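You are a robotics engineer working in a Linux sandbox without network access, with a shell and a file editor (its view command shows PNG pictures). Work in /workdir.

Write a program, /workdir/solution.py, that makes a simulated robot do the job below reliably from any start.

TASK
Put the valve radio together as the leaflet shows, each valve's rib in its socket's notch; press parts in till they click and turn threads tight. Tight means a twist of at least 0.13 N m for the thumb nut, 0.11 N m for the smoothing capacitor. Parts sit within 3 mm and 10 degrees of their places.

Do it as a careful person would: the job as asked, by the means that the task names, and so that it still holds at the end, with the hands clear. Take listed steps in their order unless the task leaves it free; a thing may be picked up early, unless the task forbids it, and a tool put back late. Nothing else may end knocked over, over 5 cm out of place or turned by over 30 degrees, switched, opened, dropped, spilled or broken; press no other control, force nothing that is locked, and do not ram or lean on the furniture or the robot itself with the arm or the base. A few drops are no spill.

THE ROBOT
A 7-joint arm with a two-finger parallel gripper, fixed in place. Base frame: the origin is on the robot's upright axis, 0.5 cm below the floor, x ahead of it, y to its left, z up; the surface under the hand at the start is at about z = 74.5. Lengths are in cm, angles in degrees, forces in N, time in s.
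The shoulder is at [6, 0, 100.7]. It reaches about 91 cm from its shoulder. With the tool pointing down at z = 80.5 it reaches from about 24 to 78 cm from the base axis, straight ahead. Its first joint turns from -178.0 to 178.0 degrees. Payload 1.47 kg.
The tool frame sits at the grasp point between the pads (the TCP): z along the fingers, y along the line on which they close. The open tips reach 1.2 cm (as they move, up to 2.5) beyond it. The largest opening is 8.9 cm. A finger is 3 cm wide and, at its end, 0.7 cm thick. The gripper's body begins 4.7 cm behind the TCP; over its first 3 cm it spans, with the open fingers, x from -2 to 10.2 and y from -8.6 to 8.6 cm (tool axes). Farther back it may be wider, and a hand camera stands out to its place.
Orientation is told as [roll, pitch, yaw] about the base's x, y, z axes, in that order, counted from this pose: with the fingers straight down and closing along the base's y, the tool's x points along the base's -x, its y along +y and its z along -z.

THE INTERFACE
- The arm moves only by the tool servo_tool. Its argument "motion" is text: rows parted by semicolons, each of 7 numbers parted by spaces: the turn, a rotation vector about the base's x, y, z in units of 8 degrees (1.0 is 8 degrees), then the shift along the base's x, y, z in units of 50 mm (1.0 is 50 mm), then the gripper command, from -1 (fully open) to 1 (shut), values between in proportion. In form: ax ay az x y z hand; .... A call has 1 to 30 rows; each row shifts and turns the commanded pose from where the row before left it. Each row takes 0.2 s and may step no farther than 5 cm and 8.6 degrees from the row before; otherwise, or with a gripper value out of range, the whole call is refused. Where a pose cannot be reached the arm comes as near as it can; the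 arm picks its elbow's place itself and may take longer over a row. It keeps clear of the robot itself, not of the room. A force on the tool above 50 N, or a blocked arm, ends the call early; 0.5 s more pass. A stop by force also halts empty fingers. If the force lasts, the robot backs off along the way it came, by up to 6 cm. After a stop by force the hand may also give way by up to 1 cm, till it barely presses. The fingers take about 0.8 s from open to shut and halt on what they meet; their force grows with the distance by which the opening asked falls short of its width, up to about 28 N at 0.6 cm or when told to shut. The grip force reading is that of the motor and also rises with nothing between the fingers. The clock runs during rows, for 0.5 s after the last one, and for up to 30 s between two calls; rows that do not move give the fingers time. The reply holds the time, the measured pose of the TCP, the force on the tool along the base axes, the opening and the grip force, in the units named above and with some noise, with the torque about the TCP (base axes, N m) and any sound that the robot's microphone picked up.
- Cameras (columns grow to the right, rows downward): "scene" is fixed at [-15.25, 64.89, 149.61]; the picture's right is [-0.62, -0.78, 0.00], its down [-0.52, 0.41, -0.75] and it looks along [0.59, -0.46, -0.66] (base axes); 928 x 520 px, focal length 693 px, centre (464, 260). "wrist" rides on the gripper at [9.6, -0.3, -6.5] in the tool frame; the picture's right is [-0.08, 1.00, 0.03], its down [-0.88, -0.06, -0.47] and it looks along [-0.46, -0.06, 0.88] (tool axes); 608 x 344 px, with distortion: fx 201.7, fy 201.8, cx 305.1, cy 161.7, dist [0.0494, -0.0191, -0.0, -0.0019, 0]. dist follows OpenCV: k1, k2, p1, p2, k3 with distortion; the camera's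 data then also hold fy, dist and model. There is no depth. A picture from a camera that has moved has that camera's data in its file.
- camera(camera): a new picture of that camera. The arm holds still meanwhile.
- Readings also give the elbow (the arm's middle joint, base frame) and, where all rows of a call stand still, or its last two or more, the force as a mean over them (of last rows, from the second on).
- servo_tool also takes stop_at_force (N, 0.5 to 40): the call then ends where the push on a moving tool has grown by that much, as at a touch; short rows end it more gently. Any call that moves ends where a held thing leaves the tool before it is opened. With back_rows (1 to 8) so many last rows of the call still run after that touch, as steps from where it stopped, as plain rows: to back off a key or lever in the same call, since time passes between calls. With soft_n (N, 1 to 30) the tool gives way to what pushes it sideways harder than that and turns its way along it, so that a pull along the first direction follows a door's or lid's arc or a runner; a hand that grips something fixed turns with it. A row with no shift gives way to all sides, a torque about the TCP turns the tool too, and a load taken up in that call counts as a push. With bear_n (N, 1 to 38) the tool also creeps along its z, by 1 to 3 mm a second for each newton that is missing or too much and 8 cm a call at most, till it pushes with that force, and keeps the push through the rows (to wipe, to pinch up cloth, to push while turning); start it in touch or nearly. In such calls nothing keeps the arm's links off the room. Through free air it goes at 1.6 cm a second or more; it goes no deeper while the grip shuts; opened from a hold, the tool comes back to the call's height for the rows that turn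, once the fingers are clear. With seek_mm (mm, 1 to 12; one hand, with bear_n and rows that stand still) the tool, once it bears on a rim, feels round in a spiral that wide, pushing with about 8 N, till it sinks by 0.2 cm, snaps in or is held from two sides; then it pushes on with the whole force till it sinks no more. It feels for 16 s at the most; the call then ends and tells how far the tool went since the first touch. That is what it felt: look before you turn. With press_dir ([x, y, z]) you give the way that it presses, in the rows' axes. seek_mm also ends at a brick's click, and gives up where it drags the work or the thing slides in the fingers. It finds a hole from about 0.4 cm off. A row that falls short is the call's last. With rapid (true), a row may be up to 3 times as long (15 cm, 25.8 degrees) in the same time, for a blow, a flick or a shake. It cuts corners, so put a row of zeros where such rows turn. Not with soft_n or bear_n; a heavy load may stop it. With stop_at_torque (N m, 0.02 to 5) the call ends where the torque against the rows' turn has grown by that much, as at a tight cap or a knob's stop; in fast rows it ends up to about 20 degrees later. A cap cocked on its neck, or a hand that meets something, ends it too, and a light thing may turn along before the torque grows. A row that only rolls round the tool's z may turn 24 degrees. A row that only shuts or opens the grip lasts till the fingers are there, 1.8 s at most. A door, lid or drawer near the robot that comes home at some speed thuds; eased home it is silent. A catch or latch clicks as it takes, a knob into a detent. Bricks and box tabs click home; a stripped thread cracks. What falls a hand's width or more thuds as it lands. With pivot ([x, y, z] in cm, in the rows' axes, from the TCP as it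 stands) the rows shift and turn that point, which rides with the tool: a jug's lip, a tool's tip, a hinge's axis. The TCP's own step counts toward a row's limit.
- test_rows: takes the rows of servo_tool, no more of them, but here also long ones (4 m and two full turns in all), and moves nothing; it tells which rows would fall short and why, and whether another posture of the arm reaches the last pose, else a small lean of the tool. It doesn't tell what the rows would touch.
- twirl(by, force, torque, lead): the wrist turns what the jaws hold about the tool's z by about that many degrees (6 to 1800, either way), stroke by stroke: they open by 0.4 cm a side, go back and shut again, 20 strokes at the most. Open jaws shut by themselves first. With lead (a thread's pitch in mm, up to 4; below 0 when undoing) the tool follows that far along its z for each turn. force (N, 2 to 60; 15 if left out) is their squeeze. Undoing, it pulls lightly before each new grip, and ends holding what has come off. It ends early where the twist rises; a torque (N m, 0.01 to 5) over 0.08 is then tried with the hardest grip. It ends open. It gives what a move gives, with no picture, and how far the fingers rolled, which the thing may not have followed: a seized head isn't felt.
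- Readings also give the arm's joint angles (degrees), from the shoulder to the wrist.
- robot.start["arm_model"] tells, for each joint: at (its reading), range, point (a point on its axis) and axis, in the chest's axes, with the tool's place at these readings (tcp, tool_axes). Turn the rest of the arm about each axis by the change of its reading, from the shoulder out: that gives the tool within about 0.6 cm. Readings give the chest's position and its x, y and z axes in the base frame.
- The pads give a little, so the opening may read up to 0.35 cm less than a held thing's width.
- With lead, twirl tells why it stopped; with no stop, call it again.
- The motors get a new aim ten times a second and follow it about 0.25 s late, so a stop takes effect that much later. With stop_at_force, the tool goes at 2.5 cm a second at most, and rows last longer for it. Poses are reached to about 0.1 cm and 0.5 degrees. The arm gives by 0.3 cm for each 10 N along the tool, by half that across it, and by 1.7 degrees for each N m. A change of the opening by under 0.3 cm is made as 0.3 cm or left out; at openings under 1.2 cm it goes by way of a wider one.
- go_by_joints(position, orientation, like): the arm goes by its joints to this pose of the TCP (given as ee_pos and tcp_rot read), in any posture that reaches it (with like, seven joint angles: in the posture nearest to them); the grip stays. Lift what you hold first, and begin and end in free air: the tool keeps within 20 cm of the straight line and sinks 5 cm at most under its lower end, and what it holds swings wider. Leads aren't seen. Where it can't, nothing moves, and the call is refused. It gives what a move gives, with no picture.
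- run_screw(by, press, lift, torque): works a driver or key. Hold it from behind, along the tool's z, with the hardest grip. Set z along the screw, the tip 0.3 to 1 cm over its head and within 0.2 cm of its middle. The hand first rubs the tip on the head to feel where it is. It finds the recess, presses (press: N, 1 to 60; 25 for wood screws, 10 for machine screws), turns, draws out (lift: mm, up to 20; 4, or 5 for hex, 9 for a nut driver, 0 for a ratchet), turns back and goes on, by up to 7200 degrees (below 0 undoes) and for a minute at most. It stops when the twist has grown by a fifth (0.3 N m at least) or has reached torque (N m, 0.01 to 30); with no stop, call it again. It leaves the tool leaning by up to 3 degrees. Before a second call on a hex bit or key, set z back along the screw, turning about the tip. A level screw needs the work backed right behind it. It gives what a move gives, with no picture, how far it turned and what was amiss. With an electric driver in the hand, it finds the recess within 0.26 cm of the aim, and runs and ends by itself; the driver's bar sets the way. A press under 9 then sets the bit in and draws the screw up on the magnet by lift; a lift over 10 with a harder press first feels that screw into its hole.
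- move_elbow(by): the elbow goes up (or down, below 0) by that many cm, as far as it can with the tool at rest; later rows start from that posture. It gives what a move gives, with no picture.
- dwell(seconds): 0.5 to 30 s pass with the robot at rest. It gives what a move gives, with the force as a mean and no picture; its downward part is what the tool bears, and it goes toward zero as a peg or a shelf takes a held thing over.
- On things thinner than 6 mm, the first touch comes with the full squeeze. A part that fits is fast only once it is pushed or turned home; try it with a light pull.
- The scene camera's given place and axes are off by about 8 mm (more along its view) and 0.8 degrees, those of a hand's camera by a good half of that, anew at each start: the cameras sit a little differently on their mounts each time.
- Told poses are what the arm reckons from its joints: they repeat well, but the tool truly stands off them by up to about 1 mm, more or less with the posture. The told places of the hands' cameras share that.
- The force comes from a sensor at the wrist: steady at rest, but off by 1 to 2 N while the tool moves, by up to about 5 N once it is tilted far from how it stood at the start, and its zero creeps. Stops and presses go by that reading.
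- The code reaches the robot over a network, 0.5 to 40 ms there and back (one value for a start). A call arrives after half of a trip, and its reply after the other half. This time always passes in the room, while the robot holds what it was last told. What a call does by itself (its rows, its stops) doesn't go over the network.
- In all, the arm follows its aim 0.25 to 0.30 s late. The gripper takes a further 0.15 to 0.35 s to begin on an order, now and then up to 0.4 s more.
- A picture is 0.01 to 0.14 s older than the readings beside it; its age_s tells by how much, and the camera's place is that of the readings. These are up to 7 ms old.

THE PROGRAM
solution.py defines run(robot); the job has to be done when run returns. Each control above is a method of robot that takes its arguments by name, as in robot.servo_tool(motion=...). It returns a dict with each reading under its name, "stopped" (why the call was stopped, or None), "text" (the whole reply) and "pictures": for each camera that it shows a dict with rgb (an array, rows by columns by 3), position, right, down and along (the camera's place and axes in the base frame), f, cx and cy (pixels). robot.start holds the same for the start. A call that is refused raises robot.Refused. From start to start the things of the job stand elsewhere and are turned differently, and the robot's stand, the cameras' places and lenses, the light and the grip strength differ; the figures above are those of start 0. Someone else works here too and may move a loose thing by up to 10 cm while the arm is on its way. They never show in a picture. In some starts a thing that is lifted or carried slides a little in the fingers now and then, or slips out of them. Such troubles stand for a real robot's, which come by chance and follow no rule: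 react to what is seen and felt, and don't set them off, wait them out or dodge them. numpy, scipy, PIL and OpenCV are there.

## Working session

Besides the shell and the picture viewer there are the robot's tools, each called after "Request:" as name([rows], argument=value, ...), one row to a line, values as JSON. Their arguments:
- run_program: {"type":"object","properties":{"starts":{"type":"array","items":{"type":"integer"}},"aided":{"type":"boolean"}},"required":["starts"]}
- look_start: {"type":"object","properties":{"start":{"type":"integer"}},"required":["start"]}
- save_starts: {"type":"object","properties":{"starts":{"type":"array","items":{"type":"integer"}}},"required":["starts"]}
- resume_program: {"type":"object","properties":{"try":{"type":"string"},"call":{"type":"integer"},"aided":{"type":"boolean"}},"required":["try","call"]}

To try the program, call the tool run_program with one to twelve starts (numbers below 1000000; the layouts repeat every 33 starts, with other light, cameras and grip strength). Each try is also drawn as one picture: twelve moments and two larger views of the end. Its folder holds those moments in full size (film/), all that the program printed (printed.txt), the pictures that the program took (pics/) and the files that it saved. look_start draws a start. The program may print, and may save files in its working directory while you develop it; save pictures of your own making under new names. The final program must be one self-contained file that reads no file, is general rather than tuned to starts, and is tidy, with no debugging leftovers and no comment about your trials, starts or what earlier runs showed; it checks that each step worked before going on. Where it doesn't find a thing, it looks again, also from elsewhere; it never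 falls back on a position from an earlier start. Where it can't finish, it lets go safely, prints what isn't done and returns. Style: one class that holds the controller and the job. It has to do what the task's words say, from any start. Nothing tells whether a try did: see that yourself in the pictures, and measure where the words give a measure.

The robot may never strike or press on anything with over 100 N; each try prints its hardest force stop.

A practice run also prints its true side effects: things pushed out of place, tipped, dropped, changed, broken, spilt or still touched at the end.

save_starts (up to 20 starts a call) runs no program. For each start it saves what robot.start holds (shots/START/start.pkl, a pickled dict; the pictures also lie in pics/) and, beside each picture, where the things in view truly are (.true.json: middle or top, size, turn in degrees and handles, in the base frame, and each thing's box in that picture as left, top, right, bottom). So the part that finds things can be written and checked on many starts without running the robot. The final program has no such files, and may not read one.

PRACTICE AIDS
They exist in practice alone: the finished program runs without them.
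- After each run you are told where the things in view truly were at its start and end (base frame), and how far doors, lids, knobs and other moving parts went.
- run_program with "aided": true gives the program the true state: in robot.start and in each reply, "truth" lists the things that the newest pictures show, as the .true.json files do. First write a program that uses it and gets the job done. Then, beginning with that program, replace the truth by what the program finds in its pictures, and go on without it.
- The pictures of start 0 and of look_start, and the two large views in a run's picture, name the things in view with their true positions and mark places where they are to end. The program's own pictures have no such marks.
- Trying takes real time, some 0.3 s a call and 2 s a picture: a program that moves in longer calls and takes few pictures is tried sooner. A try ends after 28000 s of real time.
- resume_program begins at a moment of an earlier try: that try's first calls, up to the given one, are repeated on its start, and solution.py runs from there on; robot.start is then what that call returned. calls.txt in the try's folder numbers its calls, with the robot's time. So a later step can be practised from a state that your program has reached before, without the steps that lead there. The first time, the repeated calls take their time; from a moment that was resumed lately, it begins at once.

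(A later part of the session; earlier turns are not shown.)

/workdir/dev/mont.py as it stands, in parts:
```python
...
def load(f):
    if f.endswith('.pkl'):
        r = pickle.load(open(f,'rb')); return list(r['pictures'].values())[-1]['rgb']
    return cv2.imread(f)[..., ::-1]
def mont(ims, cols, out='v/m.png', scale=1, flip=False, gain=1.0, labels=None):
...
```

View /workdir/v/m.png

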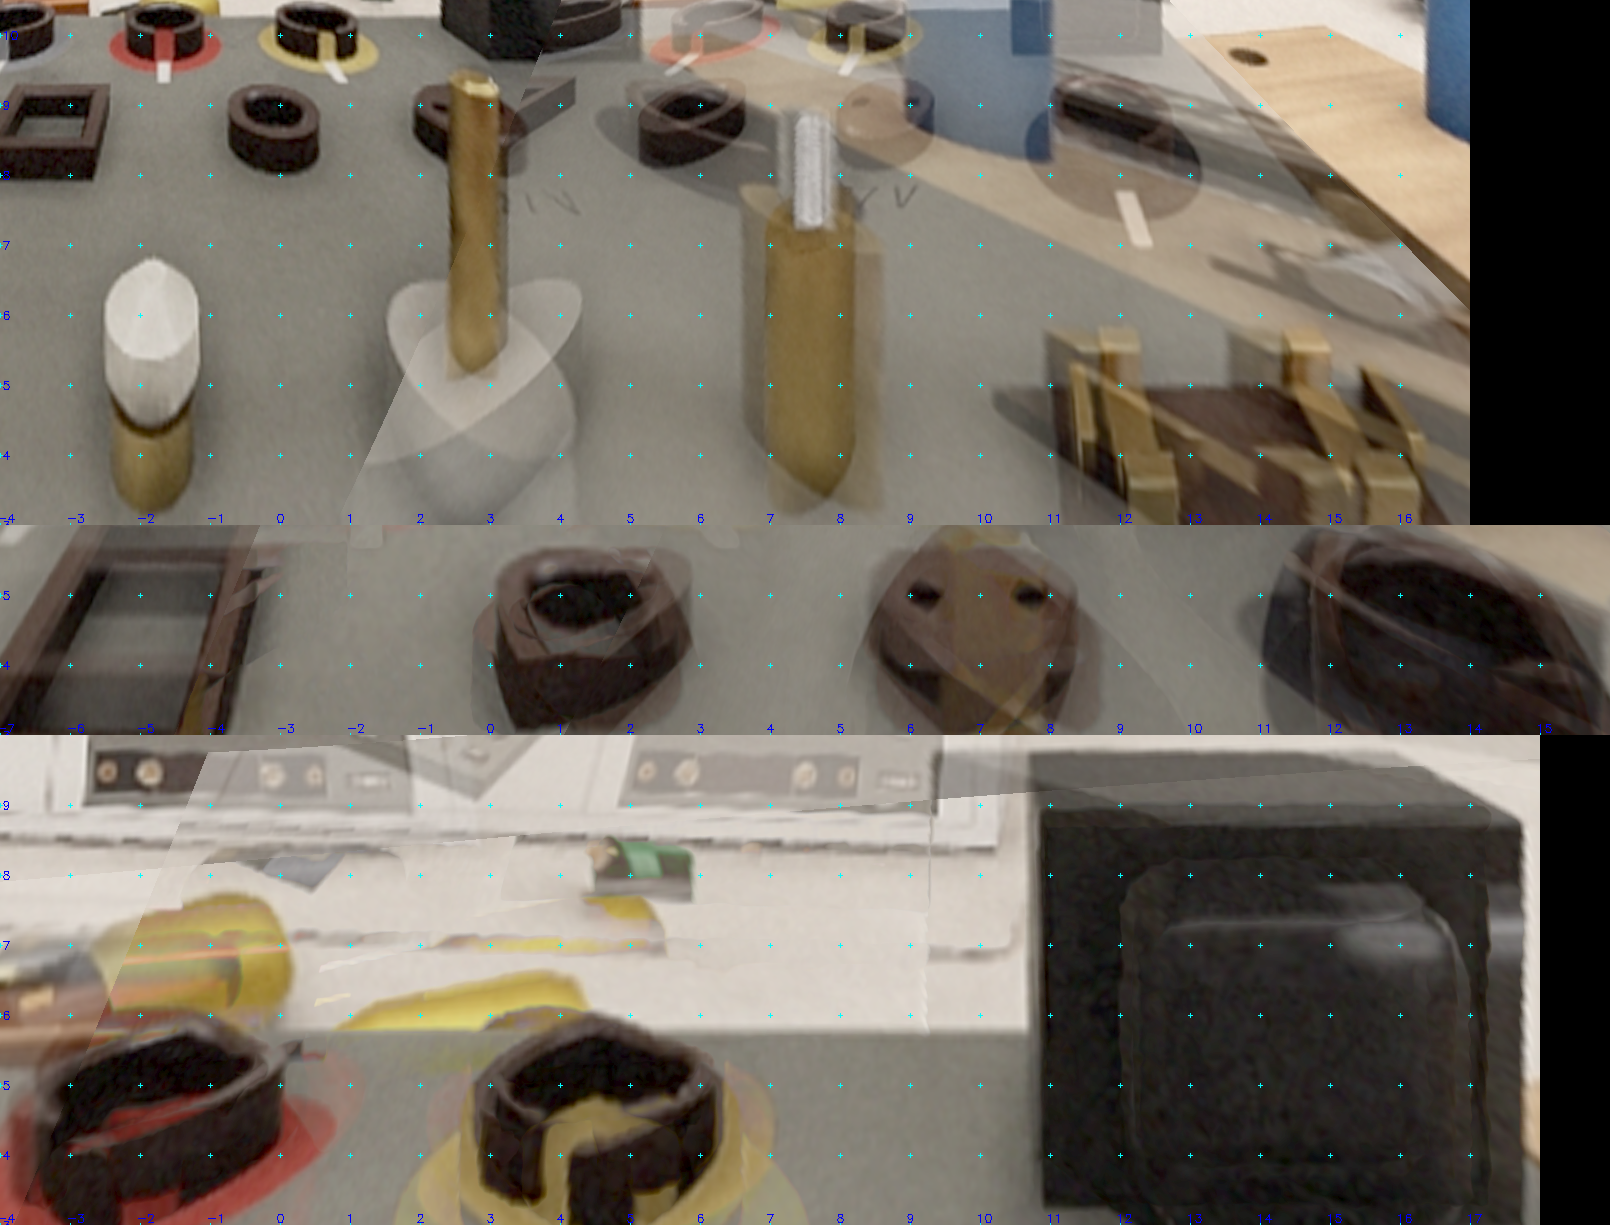

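View /workdir/v/m2.png

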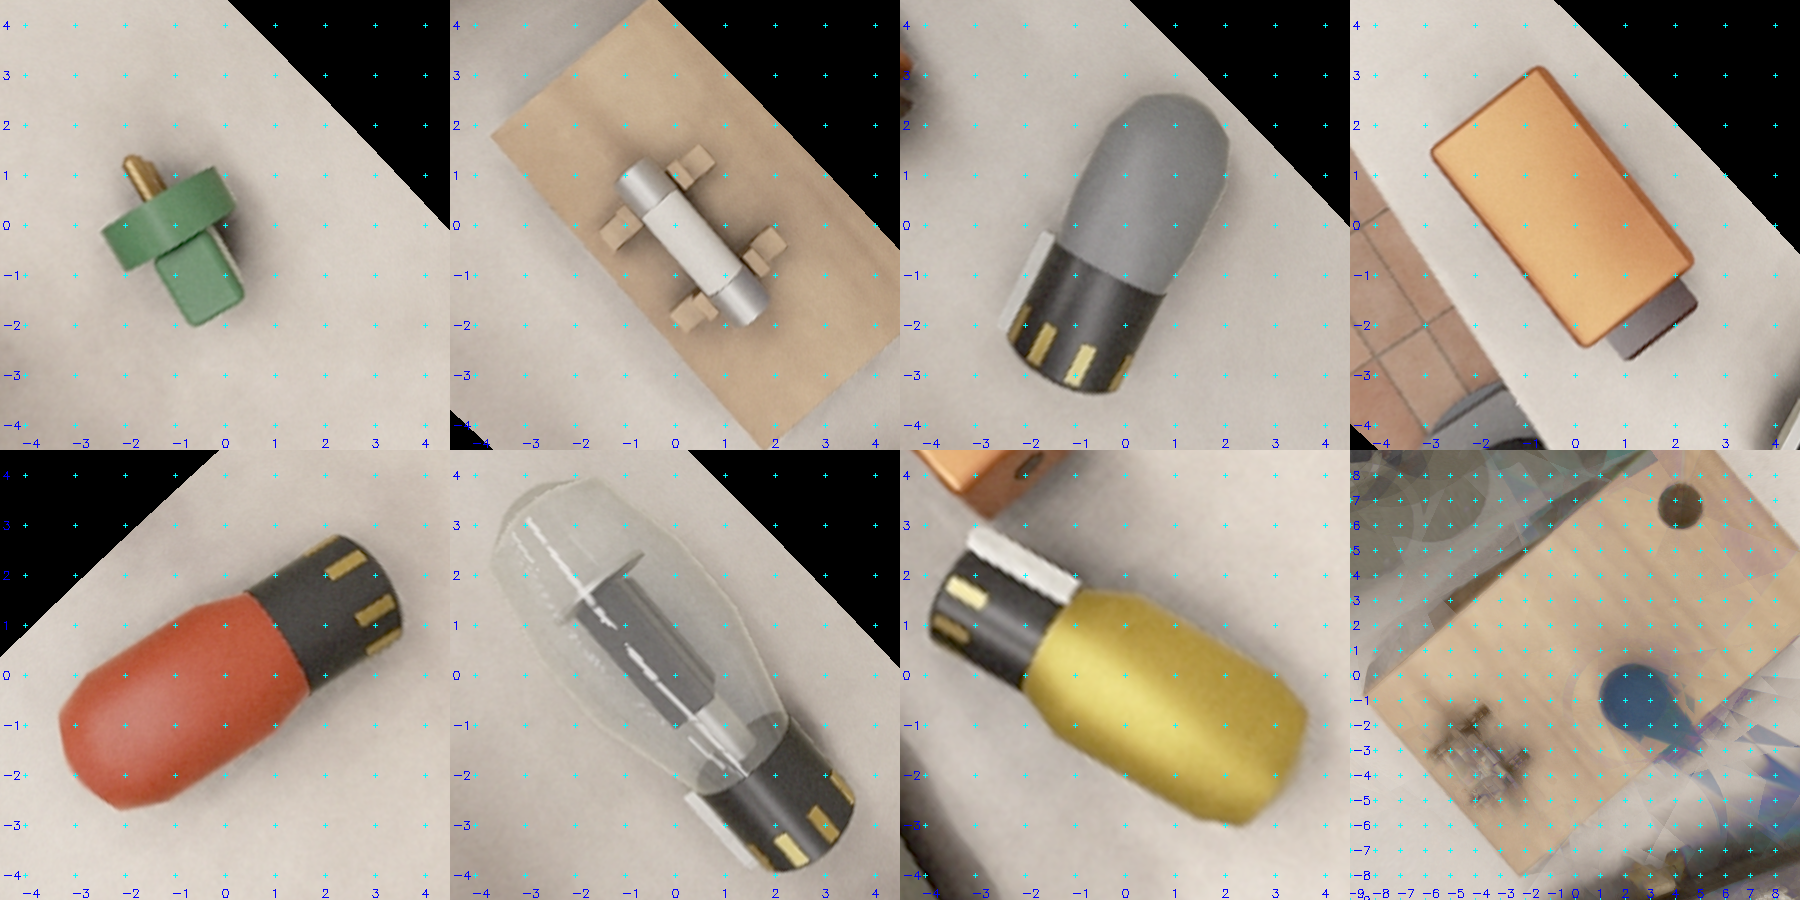

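```bash
cd /workdir; mkdir -p src
cat > src/a_geometry.py <<'EOF'
"""Assembles the valve radio in the order of its leaflet.

Things are found by matching simple solid models to the hand camera's pictures.
A part that lies on its side is stood up first, then taken from above and mounted.
Lengths are in cm, angles in degrees, poses are 4 x 4 matrices in the base frame.
"""
import itertools
from types import SimpleNamespace as Record

import cv2
import numpy as np
from scipy import ndimage
from scipy.spatial.transform import Rotation

# ---------------------------------------------------------------- geometry

X, Y, Z = np.eye(3)
DOWN = np.diag([-1.0, 1.0, -1.0, 1.0])
inv = np.linalg.inv


def norm(v):
    return np.linalg.norm(v, axis=-1)


def unit(v):
    v = np.asarray(v, float)
    return v / np.maximum(norm(v), 1e-12)[..., None]


def wrap(angle):
    return (angle + 180) % 360 - 180


def heading(v):
    return np.degrees(np.arctan2(v[..., 1], v[..., 0]))


def lean(v):
    """The angle between a unit vector and the upright."""
    return np.degrees(np.arccos(np.clip(v[..., 2], -1, 1)))


def shift(v):
    v = np.asarray(v, float)
    pose = np.tile(np.eye(4), v.shape[:-1] + (1, 1))
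    pose[..., :3, 3] = v
    return pose


def turn(axis, angle=1.0):
    """The rotation(s) by the rotation vector axis * angle."""
    vec = np.asarray(axis, float) * np.asarray(angle, float)[..., None]
    pose = shift(0 * vec)
    matrices = Rotation.from_rotvec(vec.reshape(-1, 3), degrees=True).as_matrix()
    pose[..., :3, :3] = matrices.reshape(vec.shape + (3,))
    return pose


def grow(scale):
    return np.diag([scale, scale, scale, 1.0])


def apply(pose, points):
    return np.asarray(points) @ pose[:3, :3].T + pose[:3, 3]


def turn_between(a, b):
    """The rotation vector(s), in base axes, from pose a to pose b."""
    change = b[..., :3, :3] @ np.swapaxes(a[..., :3, :3], -1, -2)
    return Rotation.from_matrix(change).as_rotvec(degrees=True)


def turned(pose, axis, angle=1.0, about=None):
    """The pose turned round a base axis through a point (its own origin by default)."""
    about = pose[..., :3, 3] if about is None else np.asarray(about)
    return shift(about) @ turn(axis, angle) @ shift(-about) @ pose


def blend(a, b, share):
    share = np.asarray(share, float)
    way = (b[..., :3, 3] - a[..., :3, 3]) * share[..., None]
    return shift(way) @ turned(a, turn_between(a, b), share)


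def combos(*choices):
    """All combinations of the choices, as one array per choice."""
    return np.array(list(itertools.product(*choices)), float).T


EOF
cat > src/b_models.py <<'EOF'
# ---------------------------------------------------------------- models of the kit

# Typical colour of each material under white light, and how much its brightness varies.
PAINTS = {
    "table": ((190, 185, 170), 0.20),
    "deck": ((120, 120, 120), 0.25),
    "black": ((25, 25, 25), 0.50),
    "brown": ((35, 22, 20), 0.50),
    "white": ((210, 210, 210), 0.15),
    "slate": ((100, 103, 115), 0.20),
    "grey": ((95, 100, 105), 0.25),
    "red": ((160, 40, 35), 0.25),
    "gold": ((160, 125, 45), 0.35),
    "brass": ((140, 105, 45), 0.35),
    "copper": ((165, 90, 35), 0.35),
    "blue": ((45, 80, 150), 0.25),
    "green": ((40, 90, 50), 0.30),
    "cream": ((205, 200, 180), 0.20),
    "steel": ((170, 170, 170), 0.30),
    "glass": ((175, 175, 168), 0.20),
    "wood": ((175, 140, 95), 0.20),
    "finger": ((15, 15, 15), 0.50),
}
PAINT = {name: number for number, name in enumerate(PAINTS)}


def lathe(paint, *profile, at=(0, 0)):
    """A surface of revolution through points (radius, height)."""
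    return [("cone", PAINT[paint], (*at, *a, *b)) for a, b in zip(profile, profile[1:])]


def rod(paint, radius, low, high, at=(0, 0)):
    return lathe(paint, (0, low), (radius, low), (radius, high), (0, high), at=at)


def spot(paint, radius, height, at=(0, 0)):
    return lathe(paint, (radius, height + 0.015), (0, height + 0.015), at=at)


def brick(paint, length, width, low, high, at=(0, 0)):
    return [("box", PAINT[paint], (*at, (low + high) / 2, length / 2, width / 2, (high - low) / 2))]


def solid(pieces, spacing=0.2):
    """A model made of pieces, with sample points and tangents along its creases."""
    model = Record(spacing=spacing)
    for form in ("cone", "box"):
        chosen = [piece for piece in pieces if piece[0] == form]
        setattr(model, form, np.array([piece[2] for piece in chosen], float).reshape(-1, 6))
        setattr(model, form + "_paint", np.array([piece[1] for piece in chosen], int))
    points, tangents = [], []
    rims = np.concatenate([model.cone[:, :4], model.cone[:, [0, 1, 4, 5]]])
    for x, y, radius, z in np.unique(rims[rims[:, 2] > 0], axis=0):
        spin = turn(Z, np.linspace(0, 360, int(6.3 * radius / spacing) + 4, endpoint=False))
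        points.append(spin[:, :3, 0] * radius + (x, y, z))
        tangents.append(spin[:, :3, 1])
    for box, axis, u, v in itertools.product(model.box, range(3), (-1, 1), (-1, 1)):
        along = np.linspace(-1, 1, int(2 * box[3 + axis] / spacing) + 2)[1:-1]
        corner = np.roll(np.c_[along, 0 * along + u, 0 * along + v], axis, 1)
        points.append(box[:3] + corner * box[3:])
        tangents.append(0 * corner + np.eye(3)[axis])
    model.points, model.tangents = np.concatenate(points), np.concatenate(tangents)
    model.low, model.high = model.points.min(0), model.points.max(0)
    model.middle = (model.low + model.high) / 2
    model.cone[model.cone[:, 3] == model.cone[:, 5], 5] += 0.005
    return model


DECK = 4.0
SOCKETS = [("grey", (-14.6, 6.8)), ("grey", (-8.2, 6.8)), ("red", (-1.8, 6.8)),
           ("gold", (4.6, 6.8)), ("clear", (13.4, 0.0))]
FRAMES = [(-11.4, 0.6), (-5.0, 0.6)]
BOSS, SELECTOR, FUSE_CLIP = (1.4, 0.6), (7.0, 0.6), (13.6, -6.6)
POSTS = [(-15.6, -6.2), (7.6, -6.2)]
SPINDLES = [(-10.8, -6.2), (2.8, -6.2)]
LAMPS = [(-6.2, -6.2), (-1.8, -6.2)]
TRANSFORMER = (14.0, 6.8)


def chassis_model():
    pieces = brick("deck", 36, 20, 0, DECK)
    pieces += brick("black", 6, 3.2, DECK, 9.4, TRANSFORMER)
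    pieces += brick("black", 4, 4.8, 4.8, 8.4, TRANSFORMER)
    for kind, (x, y) in SOCKETS:
        pieces += spot({"grey": "slate", "clear": "black"}.get(kind, kind), 2.4, DECK, (x, y))
        pieces += lathe("brown", (1.6, DECK), (1.6, 5.2), (1.25, 5.2), (1.25, DECK), at=(x, y))
        pieces += brick("white", 0.5, 1.5, DECK, DECK + 0.04, (x, y - 2.35))
    for x, y in FRAMES:
        for side in (-1.275, 1.275):
            pieces += brick("brown", 3, 0.45, DECK, 4.8, (x, y + side))
            pieces += brick("brown", 0.45, 3, DECK, 4.8, (x + side, y))
    pieces += lathe("brown", (1.3, DECK), (1.3, 4.9), (0.85, 4.9), (0.85, DECK), at=BOSS)
    pieces += rod("brown", 1.35, DECK, 5.0, SELECTOR)
    pieces += brick("brown", 5, 1.8, DECK, 4.2, FUSE_CLIP)
    for side in (-1.4, 1.4):
        pieces += brick("brass", 0.6, 1.6, 4.2, 5.1, (FUSE_CLIP[0] + side, FUSE_CLIP[1]))
    for post, spindle, lamp in zip(POSTS, SPINDLES, LAMPS):
        pieces += rod("brass", 0.6, DECK, 7.4, post) + rod("steel", 0.22, 7.4, 8.8, post)
        pieces += rod("steel", 1.1, DECK, 5.4, spindle) + rod("brass", 0.3, 5.4, 9.3, spindle)
        pieces += rod("brass", 0.55, DECK, 4.9, lamp) + rod("white", 0.62, 4.9, 6.2, lamp)
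    return solid(pieces, 0.55)


def valve_model(paint, *bulb):
    pieces = lathe("black", (0, 0), (1.2, 0), (1.2, 2.2), (0, 2.2))
    pieces += brick("white", 0.4, 0.4, 0.05, 2.2, (0, -1.3))
    return solid(pieces + lathe(paint, (1.2, 2.2), *bulb))


MODELS = {
    "chassis": chassis_model(),
    "grey": valve_model("grey", (1.33, 3.1), (1.33, 4.5), (0.95, 5.45), (0, 5.8)),
    "red": valve_model("red", (1.5, 3.1), (1.5, 5.5), (1.05, 6.45), (0, 6.8)),
    "gold": valve_model("gold", (1.65, 3.3), (1.65, 6.3), (1.15, 7.25), (0, 7.6)),
    "clear": valve_model("glass", (1.7, 4.2), (1.8, 5.6), (1.25, 7.8), (0.8, 8.4), (0, 8.6)),
    "shield": solid(rod("steel", 1.88, 0, 6.6) + spot("black", 0.85, 6.6)),
    "can": solid(brick("brown", 2, 2, 0, 0.8) + brick("copper", 3, 3, 0.8, 6)),
    "capacitor": solid(rod("steel", 0.8, 0, 0.9) + spot("steel", 1.2, 6.7)
                       + lathe("blue", (0, 0.9), (1.4, 0.9), (1.4, 6.5), (1.2, 6.7))),
    "plug": solid(rod("brass", 0.2, 0, 1, (-0.75, 0)) + rod("brass", 0.2, 0, 1, (0.75, 0))
                  + rod("green", 1.3, 1, 1.9) + brick("green", 2.2, 1.2, 1.9, 3.5), 0.15),
    "fuse": solid(rod("steel", 0.5, -1.8, -1) + lathe("white", (0.48, -1), (0.48, 1))
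                  + rod("steel", 0.5, 1, 1.8), 0.15),
    "nut": solid(rod("brass", 0.91, 0, 1.2) + spot("black", 0.24, 1.2), 0.12),
    "knob": solid(lathe("cream", (0, 0), (1.4, 0), (1.4, 1.6), (1.15, 1.9), (0, 1.9))
                  + spot("brass", 0.68, 1.9), 0.15),
}


EOF
cat > src/c_vision.py <<'EOF'
# ---------------------------------------------------------------- seeing

def project(lens, points):
    """The pixels of points given in the camera's frame."""
    k1, k2, p1, p2, k3 = lens.dist
    depth = np.maximum(points[..., 2], 1e-3)
    x, y = points[..., 0] / depth, points[..., 1] / depth
    r = x * x + y * y
    held = np.minimum(r, lens.rim)
    gain = 1 + held * (k1 + held * (k2 + held * k3))
    near = r <= lens.rim
    u = x * gain + near * (2 * p1 * x * y + p2 * (r + 2 * x * x))
    v = y * gain + near * (2 * p2 * x * y + p1 * (r + 2 * y * y))
    return np.stack([u, v], -1) * lens.focal + lens.centre


def lens_of(data):
    height, width = data["rgb"].shape[:2]
    lens = Record(focal=np.array([data["f"], data.get("fy", data["f"])]),
                  centre=np.array([data["cx"], data["cy"]]), size=np.array([width, height]),
                  dist=np.array(data.get("dist", np.zeros(5))))
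    radius = np.linspace(0, 3, 300)
    bent = radius * np.polyval([*lens.dist[[4, 1, 0]], 1], radius ** 2)
    lens.rim = radius[np.cumprod(np.gradient(bent, radius) > 0.6) > 0][-1] ** 2
    return lens


def in_frame(lens, points, border=2):
    pixels = project(lens, points)
    ahead = np.hypot(points[..., 0], points[..., 1]) < points[..., 2] * np.sqrt(lens.rim)
    return ahead & np.all((pixels >= border) & (pixels <= lens.size - 1 - border), -1)


def read(image, pixels):
    """The image's values at a two-dimensional array of pixels."""
    return cv2.remap(image, pixels.astype(np.float32), None, cv2.INTER_LINEAR,
                     borderMode=cv2.BORDER_REPLICATE)


def cone_hits(cones, origin, rays):
    x, y, r0, z0, r1, z1 = cones.T
    slope = (r1 - r0) / (z1 - z0)
    dx, dy, dz = rays.T[..., None]
    x, y, radius = origin[0] - x, origin[1] - y, r0 + slope * (origin[2] - z0)
    a = dx * dx + dy * dy - (slope * dz) ** 2
    b = x * dx + y * dy - radius * slope * dz
    with np.errstate(invalid="ignore", divide="ignore"):
        root = np.sqrt(b * b - a * (x * x + y * y - radius * radius))
        depth = np.stack([-b - root, -b + root]) / a
        z = origin[2] + depth * dz
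        return np.where((depth > 0) & ((z - z0) * (z - z1) <= 0), depth, np.inf).min(0)


def box_hits(boxes, origin, rays):
    enter, leave = 0.0, np.inf
    for axis in range(3):
        rate = 1 / (rays[:, axis, None] + 1e-12)
        middle, half = (boxes[:, axis] - origin[axis]) * rate, boxes[:, 3 + axis] * np.abs(rate)
        enter, leave = np.maximum(enter, middle - half), np.minimum(leave, middle + half)
    return np.where(enter < leave, enter, np.inf)


def cast(scene, rays):
    """Depth, paint and owner of what rays meet in a scene of (model, pose in the camera)."""
    depth = np.full(len(rays), np.inf)
    paint, owner = np.zeros(len(rays), int), np.full(len(rays), -1)
    for number, (model, pose) in enumerate(scene):
        back = inv(pose)
        origin, local = back[:3, 3], rays @ back[:3, :3].T
        hull = np.r_[model.middle, model.high - model.middle + 0.1][None]
        near = np.flatnonzero(box_hits(hull, origin, local)[:, 0] < depth)
        if len(near):
            hits = np.c_[cone_hits(model.cone, origin, local[near]),
                         box_hits(model.box, origin, local[near])]
            front = hits.min(1) < depth[near]
            near, hits = near[front], hits[front]
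            depth[near], owner[near] = hits.min(1), number
            paint[near] = np.r_[model.cone_paint, model.box_paint][hits.argmin(1)]
    return depth, paint, owner


def outline(model, eye):
    """Points and tangents on a model's creases and on its silhouette from an eye point."""
    points, tangents = [model.points], [model.tangents]
    for x, y, r0, z0, r1, z1 in model.cone[np.abs(model.cone[:, 5] - model.cone[:, 3]) > 0.1]:
        away = np.hypot(eye[0] - x, eye[1] - y)
        radius = r0 + (r1 - r0) / (z1 - z0) * (eye[2] - z0)
        if abs(radius) < away:
            share = np.linspace(0, 1, int(np.hypot(r1 - r0, z1 - z0) / model.spacing) + 3)[1:-1]
            for side in (-1, 1):
                angle = np.arctan2(eye[1] - y, eye[0] - x) + side * np.arccos(radius / away)
                out = np.array([np.cos(angle), np.sin(angle), 0])
                a, b = out * r0 + (x, y, z0), out * r1 + (x, y, z1)
                points.append(a + share[:, None] * (b - a))
                tangents.append(np.tile(unit(b - a), (len(share), 1)))
    return np.concatenate(points), np.concatenate(tangents)


def visible_edges(lens, model, pose, others, palette):
    """The model's edges that should show as a change of colour."""
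    points, tangents = outline(model, inv(pose)[:3, 3])
    keep = in_frame(lens, apply(pose, points), 6)
    points, tangents = points[keep], tangents[keep] @ pose[:3, :3].T
    seen = apply(pose, points)
    pixel = unit(np.cross(seen, tangents)) * norm(seen)[:, None] / lens.focal[0]
    scene = [(model, pose)] + others
    sides = [cast(scene, seen + pixel * step) for step in (-0.06, 0.06)]
    nearest = np.minimum(sides[0][0], sides[1][0])
    before, after = sides[0][1], sides[1][1]
    keep = (np.abs(nearest - 1) * norm(seen) < 0.25) & (palette.contrast[before, after] > 1.6)
    keep = np.flatnonzero(keep & (norm(np.cross(unit(seen), unit(tangents))) > 0.25))
    for step, paint in ((-1.2, before), (1.2, after)):
        keep = keep[cast(scene, seen[keep] + pixel[keep] * step)[1] == paint[keep]]
    seen = seen[keep]
    pixels = project(lens, seen)
    along = unit(project(lens, seen + 0.01 * tangents[keep]) - pixels)
    across = along[:, ::-1] * (1, -1)
    across *= np.sign(np.sum((project(lens, seen + pixel[keep]) - pixels) * across, 1))[:, None]
    return Record(points=points[keep], pixels=pixels, along=along, across=across,
                  before=before[keep], after=after[keep])


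def find_edges(image, edges, palette, reach):
    """Looks across each expected edge for its change of colour; notes where and how clear it is."""
    steps = np.arange(-reach - 2, reach + 2.1, 0.5)
    line = edges.pixels[:, None] + edges.across[:, None] * steps[:, None]
    colours = sum(read(image, line + edges.along[:, None] * side) for side in (-1, 0, 1)) / 3
    profile = np.einsum("nsc,nc->ns", colours, palette.change[edges.before, edges.after])
    slope = ndimage.gaussian_filter1d(profile, 1.6, axis=1, order=1, mode="nearest") * 2
    left, middle, right = slope[:, 3:-5], slope[:, 4:-4], slope[:, 5:-3]
    peaks = np.where((middle >= left) & (middle > right), np.clip(middle, 0, 0.25), 0)
    best = (np.arange(len(peaks)), (peaks * (1 - 0.5 * (steps[4:-4] / reach) ** 2)).argmax(1))
    bend = np.maximum(2 * middle[best] - left[best] - right[best], 1e-6)
    offset = steps[4:-4][best[1]] + np.clip(0.25 * (right[best] - left[best]) / bend, -0.3, 0.3)
    edges.found = edges.pixels + edges.across * offset[:, None]
    edges.weight = np.clip((peaks[best] - 0.03) / 0.08, 0, 1)


def fit_edges(pictures, model, place, others, spread, palette, reaches=(6, 3, 2)):
    """Finds the numbers x for which place(x, picture) lays the model's edges on the pictures'.

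    spread tells how far each number may stray from zero; others holds, for each picture, the
    things that may hide the model. Gives x, the share of edges found and the doubt left in x.
    """
    spread = np.asarray(spread, float)
    x = np.zeros(len(spread))
    for reach in reaches:
        views = []
        for picture, scene in zip(pictures, others):
            edges = visible_edges(picture.lens, model, place(x, picture), scene, palette)
            if len(edges.points):
                find_edges(picture.image, edges, palette, reach)
                views.append((picture, edges))
        if sum(len(edges.points) for _, edges in views) < 8:
            return Record(x=x, support=0.0, doubt=spread, views=views)
        clarity = np.concatenate([edges.weight for _, edges in views])

        def misses(values):
            return np.concatenate([
                np.sum((project(p.lens, apply(place(values, p), e.points)) - e.found) * e.across, 1)
                for p, e in views])

        miss = misses(x)
        slopes = np.array([misses(x + step) - miss for step in np.diag(spread * 1e-3)]).T * 1e3
        move = np.zeros(len(x))
        for width in np.geomspace(reach, max(0.6, reach / 4), 8):
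            weight = clarity / (1 + ((miss + slopes @ move) / width) ** 2) ** 2
            stiffness = slopes.T @ (slopes * weight[:, None]) + np.eye(len(x))
            move = -np.linalg.solve(stiffness, slopes.T @ (weight * miss) + x / spread)
        x = x + move * spread
    support = np.mean(clarity * (np.abs(misses(x)) < 1.0))
    return Record(x=x, support=support, doubt=np.sqrt(np.diag(inv(stiffness))) * spread, views=views)


def palette_of(table):
    """For each pair of paints, the mix of channels that tells them apart, and how well it does."""
    colours = np.array([table] + [colour for colour, _ in PAINTS.values()][1:], float)
    shade = colours * np.array([share for _, share in PAINTS.values()])[:, None]
    scatter = shade[:, :, None] * shade[:, None] + 8.0 ** 2 * np.eye(3) + 8.0 ** 2
    step = colours[None] - colours[:, None]
    change = np.linalg.solve(scatter[None] + scatter[:, None], step[..., None])[..., 0]
    contrast = np.sqrt(np.sum(change * step, -1))
    change /= np.maximum(contrast, 1e-3)[..., None] ** 2
    contrast[PAINT["finger"]] = contrast[:, PAINT["finger"]] = 0
    return Record(colours=colours, change=change, contrast=contrast)


EOF
cat > dev/lib.py <<'EOF'
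import glob, pickle, json, os, sys, time
sys.path.insert(0,'/workdir/dev'); os.chdir('/workdir')
from mont import mont
_src=''.join(open(f).read() for f in sorted(glob.glob('/workdir/src/[a-z]_*.py')))
open('/tmp/all_src.py','w').write(_src)
exec(compile(_src,'/tmp/all_src.py','exec'))
np.set_printoptions(precision=2,suppress=True,linewidth=170)
def gam(im,g=0.7): return (255*(np.clip(im,0,255)/255.)**g).astype(np.uint8)
def draw_fit(p,e,sc=3,box=None,pose=None):
    px=e.pixels if pose is None else project(p.lens,apply(pose,e.points))
    if box is None:
        c=(px.min(0)+px.max(0))/2; h=max((px.max(0)-px.min(0)).max()/2+8,15); box=(c[0]-h,c[1]-h,2*h,2*h); sc=sc*100/(2*h)
    M=np.array([[sc,0,-box[0]*sc],[0,sc,-box[1]*sc]],float)
    im=cv2.warpAffine(gam(p.image),M,(int(round(box[2]*sc)),int(round(box[3]*sc))),flags=cv2.INTER_CUBIC)
    for a,b,w,n in zip(px,e.found,e.weight,e.across):
        good=w>0.3 and abs((a-b)@n)<1
        cv2.circle(im,tuple(np.round((M@[*a,1])*4).astype(int)),4,(0,255,0) if good else (255,0,255),-1,cv2.LINE_AA,2)
    return im
EOF
cat > dev/fit23.py <<'EOF'
from lib import *
import lib
d='runs/007_start23'; C=pickle.load(open(d+'/calib.pkl','rb')); P={}
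for k,(p,R) in C.items():
    r=pickle.load(open(f'{d}/{k}.pkl','rb')); w=r['pictures']['wrist']
    T=shift(p); T[:3,:3]=R.T; told=shift(w['position']); told[:3,:3]=np.c_[w['right'],w['down'],w['along']]
    tool=shift(r['pose'][0]); tool[:3,:3]=r['pose'][1]
    P[k]=Record(name=k,lens=lens_of(w),image=w['rgb'].astype(np.float32)*np.float32([1,1.03,1.12]),pose=T,told=told,tool=tool)
pal=palette_of((200,195,195))
fing=solid(sum([brick('finger',3.6,1.4,-5,1.6,(0,s*4.8))+brick('finger',3.6,4,-8,-1.5,(0,s*6.1)) for s in(-1,1)],[]))
oth=lambda ps:[[(fing,inv(p.pose)@p.tool)] for p in ps]
if __name__=='__main__':
    ps=[p for k,p in P.items() if k.startswith('ch')]
    T0=shift([41,30.6,73.6])@turn(Z,-59.4)
    place=lambda x,p: inv(p.told@shift(x[5:8])@turn(x[8:11]))@shift(x[:3])@T0@turn(Z,x[3])@grow(.94+x[4])
    t=time.time(); f=fit_edges(ps,MODELS['chassis'],place,oth(ps),[1,1,1,2,.03,.5,.5,.5,1,1,1],pal,(8,5,3,2)); print(time.time()-t)
    print(f.x.round(4).tolist(),f.support,f.doubt.round(4).tolist())
    mont([draw_fit(*f.views[i],1.5,(0,0,608,344)) for i in (4,11,13,23)],2,flip=True)
EOF
python3 dev/fit23.py
```

```text
0.7492406368255615
[-0.0331, 0.0109, 0.0012, -0.0381, 0.0009, -0.0312, -0.0722, 0.3821, 0.2305, 0.0374, -0.2634] 0.6438506015289135 [0.0024, 0.0018, 0.0089, 0.0119, 0.0002, 0.0048, 0.0089, 0.0069, 0.0224, 0.0169, 0.0124]
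```

View /workdir/v/m.png

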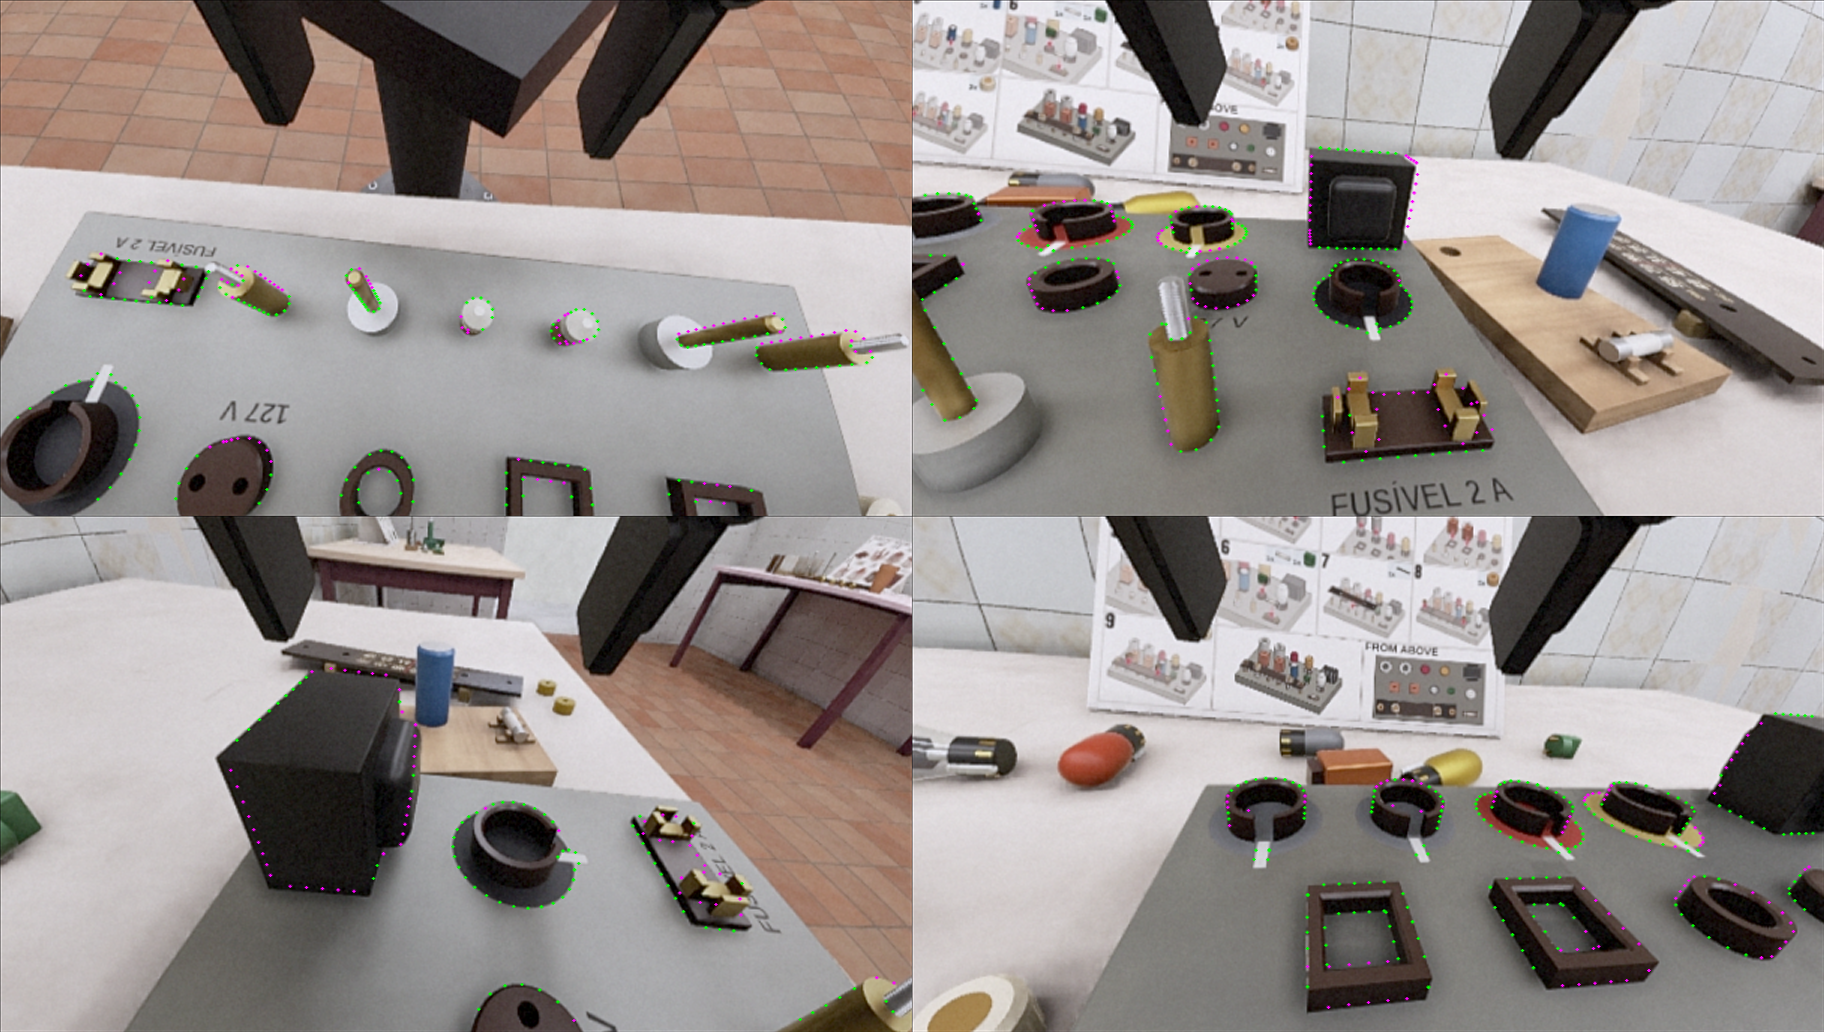

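```bash
cd /workdir; cat > dev/refine.py <<'EOF'
from lib import *
def refine(views, poses, at, rad, square=False, free_xy=True, label='', minn=25):
    rows=[]
    for (p,e),T in zip(views,poses):
        d=e.points[:,:2]-at; r=np.abs(d).max(1) if square else norm(d)
        k=(r<rad)&(e.weight>0.5)
        if not k.any(): continue
        f=lambda Q: np.sum((project(p.lens,apply(T,Q))-e.found[k])*e.across[k],1)
        Q=e.points[k]; m=f(Q); J=np.array([(f(Q+a*1e-3)-m)*1e3 for a in np.eye(3)]).T
        out=unit(d[k]) if not square else np.sign(d[k])*(np.abs(d[k])>=r[k,None]-1e-6)
        rows.append(np.c_[m,J,(J[:,:2]*out).sum(1),r[k].round(2),Q[:,2].round(2)])
    A=np.concatenate(rows); keys,idx,cnt=np.unique(A[:,5:],axis=0,return_inverse=True,return_counts=True)
    cols=[A[:,1]*free_xy,A[:,2]*free_xy]; names=[]
    big=[i for i in range(len(keys)) if cnt[i]>=minn and np.abs(A[idx==i,3]).mean()>0.5]
    for i in big: cols+=[A[:,4]*(idx==i),A[:,3]*(idx==i)]
    rs=np.unique(A[~np.isin(idx,big),5]); rs=[r for r in rs if ((A[:,5]==r)&~np.isin(idx,big)).sum()>minn]
    for r in rs: cols.append(A[:,4]*((A[:,5]==r)&~np.isin(idx,big)))
    J=np.array(cols).T; x=np.zeros(J.shape[1])
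    for w in (4,3,2,1,.7,.5,.5):
        W=1/(1+((A[:,0]+J@x)/w)**2)**2; x=-np.linalg.solve(J.T@(J*W[:,None])+np.eye(len(x))*3,J.T@(W*A[:,0]))
    print(label,'at',(at+x[:2]).round(2),' '.join('(%.2f,%.2f)>(%.2f,%.2f)'%(*keys[i],*(keys[i]+x[2+2*j:4+2*j])) for j,i in enumerate(big)),' '.join('r%.2f>%.2f'%(r,r+x[2+2*len(big)+j]) for j,r in enumerate(rs)),'res %.2f'%np.median(abs(A[:,0]+J@x)))
def refine_box(views,poses,box,label=''):
    rows=[];c,h=box[:3],box[3:]
    for (p,e),T in zip(views,poses):
        u=(e.points-c)/h; k=(np.abs(u).max(1)<1.001)&((np.abs(u)>.999).sum(1)>=2)&(e.weight>.5)
        if not k.any(): continue
        f=lambda Q: np.sum((project(p.lens,apply(T,Q))-e.found[k])*e.across[k],1)
        Q=e.points[k]; m=f(Q); J=np.array([(f(Q+a*1e-3)-m)*1e3 for a in np.eye(3)]).T
        rows.append(np.c_[m,J*(u[k]<-.999),J*(u[k]>.999)])
    A=np.concatenate(rows); J=A[:,1:]; x=np.zeros(6)
    for w in (4,3,2,1,.7,.5,.5):
        W=1/(1+((A[:,0]+J@x)/w)**2)**2; x=-np.linalg.solve(J.T@(J*W[:,None])+np.eye(6)*3,J.T@(W*A[:,0]))
    print(label,'low',c-h,'>',c-h+x[:3],'high',c+h,'>',c+h+x[3:])
def remeasure(ps,model,poses,others,pal,reach=5):
    V=[];T=[]
    for p,t,o in zip(ps,poses,others):
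        e=visible_edges(p.lens,model,t,o,pal)
        if len(e.points): find_edges(p.image,e,pal,reach); V.append((p,e));T.append(t)
    return V,T
EOF
cat > /tmp/t.py <<'EOF'
import sys; sys.path.insert(0,'/workdir/dev')
from fit23 import *
from refine import *
pal.contrast[PAINT['white'],PAINT['deck']]=pal.contrast[PAINT['deck'],PAINT['white']]=3
for a in('deck','brass','brown'): pal.contrast[PAINT['steel'],PAINT[a]]=pal.contrast[PAINT[a],PAINT['steel']]=3
ps=[p for k,p in P.items() if k.startswith('ch')]
T0=shift([41,30.6,73.6])@turn(Z,-59.4); m=MODELS['chassis']
place=lambda x,p: inv(p.told@shift(x[5:8])@turn(x[8:11]))@shift(x[:3])@T0@turn(Z,x[3])@grow(.94+x[4])
f=fit_edges(ps,m,place,oth(ps),[1,1,1,2,.03,.5,.5,.5,1,1,1],pal,(8,5,3,2))
V,T=remeasure(ps,m,[place(f.x,p) for p in ps],oth(ps),pal)
for k,a in SOCKETS: refine(V,T,np.array(a),2.41,label=k)
for a in FRAMES: refine(V,T,np.array(a),1.6,True,label='frame')
for n,a in [('boss',BOSS),('sel',SELECTOR)]+[('post',a) for a in POSTS]+[('spin',a) for a in SPINDLES]+[('lamp',a) for a in LAMPS]: refine(V,T,np.array(a),1.5,label=n,minn=15)
for i in (1,2,3,5,7,16): refine_box(V,T,m.box[i],i)
EOF
python3 /tmp/t.py
```

```text
grey at [-14.61   6.84] (1.25,5.20)>(1.32,5.09) (1.60,5.20)>(1.68,5.17) r1.60>1.66 res 0.25
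grey at [-8.21  6.84] (1.25,5.20)>(1.30,5.05) (1.60,4.00)>(1.67,4.04) (1.60,5.20)>(1.69,5.16) r1.60>1.67 res 0.26
red at [-1.8   6.83] (1.25,5.20)>(1.37,5.14) (1.60,5.20)>(1.68,5.16) (2.40,4.01)>(2.40,3.99) r1.60>1.68 res 0.25
gold at [4.6  6.82] (1.60,4.00)>(1.67,4.07) (1.60,5.20)>(1.67,5.16) (2.40,4.01)>(2.41,3.99) r1.25>1.37 r1.60>1.67 res 0.40
clear at [13.42  0.01] (1.60,5.20)>(1.69,5.16) (2.40,4.01)>(2.40,4.00)  res 0.27
frame at [-11.41   0.53] (1.05,4.00)>(1.05,4.06) (1.05,4.80)>(1.01,4.65) (1.50,4.00)>(1.51,4.00) (1.50,4.80)>(1.51,4.87) r1.50>1.50 res 0.24
frame at [-5.    0.53] (1.05,4.00)>(1.07,4.04) (1.05,4.80)>(1.02,4.76) (1.50,4.00)>(1.50,3.99) (1.50,4.80)>(1.52,4.85) r1.50>1.50 res 0.21
boss at [1.4  0.53] (0.85,4.00)>(0.85,3.98) (0.85,4.90)>(0.83,4.89) (1.30,4.00)>(1.29,3.98) (1.30,4.90)>(1.30,4.97) r1.30>1.29 res 0.18
sel at [7.01 0.52] (1.35,4.00)>(1.38,3.99) (1.35,5.00)>(1.38,4.91) r1.35>1.39 res 0.18
post at [-15.6   -6.18] (0.22,7.40)>(0.24,7.42) (0.60,4.00)>(0.58,4.00) (0.60,7.40)>(0.59,7.39) r0.22>0.24 r0.60>0.58 res 0.23
post at [ 7.62 -6.18] (0.22,7.40)>(0.20,7.38) (0.22,8.80)>(0.15,8.88) (0.60,4.00)>(0.59,4.00) (0.60,7.40)>(0.58,7.40) r0.22>0.22 r0.60>0.58 res 0.35
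spin at [-10.8   -6.18] (0.30,5.40)>(0.29,5.43) (0.30,9.30)>(0.28,9.32) (1.10,4.00)>(0.92,4.00) (1.10,5.40)>(1.10,5.40) r0.30>0.29 r1.10>1.02 res 0.28
spin at [ 2.8  -6.19] (0.30,5.40)>(0.29,5.40) (0.30,9.30)>(0.31,9.27) (1.10,4.00)>(0.99,4.12) (1.10,5.40)>(1.10,5.40) r0.30>0.29 r1.10>1.01 res 0.28
lamp at [-6.21 -6.19] (0.55,4.00)>(0.59,4.01) (0.62,4.90)>(0.48,5.03) (0.62,6.20)>(0.64,6.15) r0.55>0.58 r0.62>0.62 res 0.26
lamp at [-1.81 -6.18] (0.55,4.00)>(0.59,3.99) (0.62,4.90)>(0.48,5.01) (0.62,6.20)>(0.64,6.14) r0.55>0.58 r0.62>0.63 res 0.28
1 low [11.   5.2  4. ] > [10.84  5.16  4.01] high [17.   8.4  9.4] > [16.78  8.49  9.36]
2 low [12.   4.4  4.8] > [12.08  4.22  5.06] high [16.   9.2  8.4] > [15.5   9.38  8.33]
3 low [-14.85   3.7    4.  ] > [-14.84   3.7    4.  ] high [-14.35   5.2    4.04] > [-14.37   5.2    4.  ]
5 low [-2.05  3.7   4.  ] > [-2.02  3.7   4.  ] high [-1.55  5.2   4.04] > [-1.58  5.2   4.02]
7 low [13.15 -3.1   4.  ] > [13.19 -3.1   4.  ] high [13.65 -1.6   4.04] > [13.63 -1.6   4.02]
16 low [11.1 -7.5  4. ] > [11.11 -7.49  4.04] high [16.1 -5.7  4.2] > [15.92 -5.69  4.35]
```

```bash
cd /workdir; python3 - <<'EOF'
s=open('src/b_models.py').read()
for a,b in [('[(-11.4, 0.6), (-5.0, 0.6)]','[(-11.4, 0.5), (-5.0, 0.5)]'),('(1.4, 0.6), (7.0, 0.6), (13.6, -6.6)','(1.4, 0.5), (7.0, 0.5), (13.5, -6.6)'),('(14.0, 6.8)','(13.8, 6.8)'),
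('6, 3.2, DECK, 9.4','5.96, 3.34, DECK, 9.37'),('4, 4.8, 4.8, 8.4','3.4, 5.15, 5.05, 8.35'),('(1.6, DECK), (1.6, 5.2), (1.25, 5.2), (1.25, DECK)','(1.68, DECK), (1.68, 5.16), (1.33, 5.1), (1.3, DECK)'),
('0.5, 1.5, DECK, DECK + 0.04, (x, y - 2.35)','0.47, 1.42, DECK, DECK + 0.03, (x, y - 2.39)'),('DECK, 4.8, (x','DECK, 4.82, (x'),('(1.3, 4.9), (0.85, 4.9)','(1.3, 4.97), (0.84, 4.9)'),('1.35, DECK, 5.0','1.38, DECK, 4.9'),('5, 1.8, DECK, 4.2','4.8, 1.8, DECK, 4.33'),('0.6, 1.6, 4.2, 5.1','0.6, 1.6, 4.33, 5.1'),
('"brass", 0.6, DECK','"brass", 0.585, DECK'),('"steel", 0.22','"steel", 0.23'),('0.55, DECK, 4.9, lamp) + rod("white", 0.62, 4.9, 6.2','0.59, DECK, 5, lamp) + rod("white", 0.63, 5.1, 6.15')]:
    assert a in s,a; s=s.replace(a,b)
open('src/b_models.py','w').write(s)
EOF
cat > /tmp/t.py <<'EOF'
import sys; sys.path.insert(0,'/workdir/dev')
from fit23 import *
from refine import *
for a,b in [('grey','table'),('steel','white')]: pal.contrast[PAINT[a],PAINT[b]]=pal.contrast[PAINT[b],PAINT[a]]=3
s=.9409; ims=[]
for n,k,c,hd,tl,mid in [('grey','grey',[17.3,52.8,74.8],64,89,2.9),('red','red',[43.3,61.4,74.9],-150,87,3.4),('gold','gold',[52.9,39.9,75.05],-29,88,3.8),('clear','clear',[37.6,68.6,75.2],130,83,4.3),('can','can',[10.6,56.9,75],128,90,3),('plug','plug',[66.4,30.25,74.8],-60,95,1.75),('fuse','fuse',[52.3,7.6,76.2],-52,90,0),('cap','capacitor',[58.2,9.7,77.4],0,0,3.35),('nut','nut',[51.1,-2.5,74.16],0,0,.6),('knob','knob',[31.2,48.9,74.5],0,0,.95),('shield','shield',[28.1,58.6,76.7],0,0,3.3)]:
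    ps=[p for kk,p in P.items() if kk.startswith(n+'_')]; m=MODELS[k]; best=None
    for roll in (range(0,360,30) if k in('grey','red','gold','clear') else [0]):
        T0=turn(Z,hd)@turn(Y,tl)@turn(Z,roll)
        W=lambda x,T0=T0: shift(c+x[:3])@T0@turn(x[3:])@shift([0,0,-mid*s])
        f=fit_edges(ps,m,lambda x,p: inv(p.pose)@W(x)@grow(s),oth(ps),[.3,.3,.2,5,5,15] if tl else [.3,.3,.01 if n!='cap' else .1,.01,.01,.01],pal,(8,5,3,2))
        if best is None or f.support>best[0].support: best=(f,W(f.x))
    f,T=best; print(k,'sup %.2f'%f.support,'base z',round((T[2,3]-73.6)/s,2),'tilt',lean(T[:3,2]).round(1),'rib lean',lean(-T[:3,1]).round(),f.x)
    V,TT=remeasure(ps,m,[inv(p.pose)@T@grow(s) for p in ps],oth(ps),pal,6)
    if k!='can': refine(V,TT,np.zeros(2),2.5,free_xy=False,label='   ',minn=10)
    for b in m.box: refine_box(V,TT,b,'   ')
    ims+=[draw_fit(*V[i]) for i in ((0,1) if tl else (1,))]
mont(ims,6)
EOF
python3 /tmp/t.py
```

```text
grey sup 0.47 base z 1.25 tilt 88.4 rib lean 120.0 [ 0.07 -0.08  0.05 -0.4   0.42  0.03]
    at [0. 0.] (0.95,5.45)>(0.73,5.59) (1.20,0.00)>(1.21,0.03) (1.20,2.20)>(1.19,2.15) (1.33,4.50)>(1.33,4.47) r1.20>1.21 r1.22>1.20 r1.33>1.30 res 0.68Traceback (most recent call last):
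  File "/tmp/t.py", line 16, in <module>
    for b in m.box: refine_box(V,TT,b,'   ')
                    ~~~~~~~~~~^^^^^^^^^^^^^^
  File "/workdir/dev/refine.py", line 30, in refine_box
    A=np.concatenate(rows); J=A[:,1:]; x=np.zeros(6)
ValueError: need at least one array to concatenate
```

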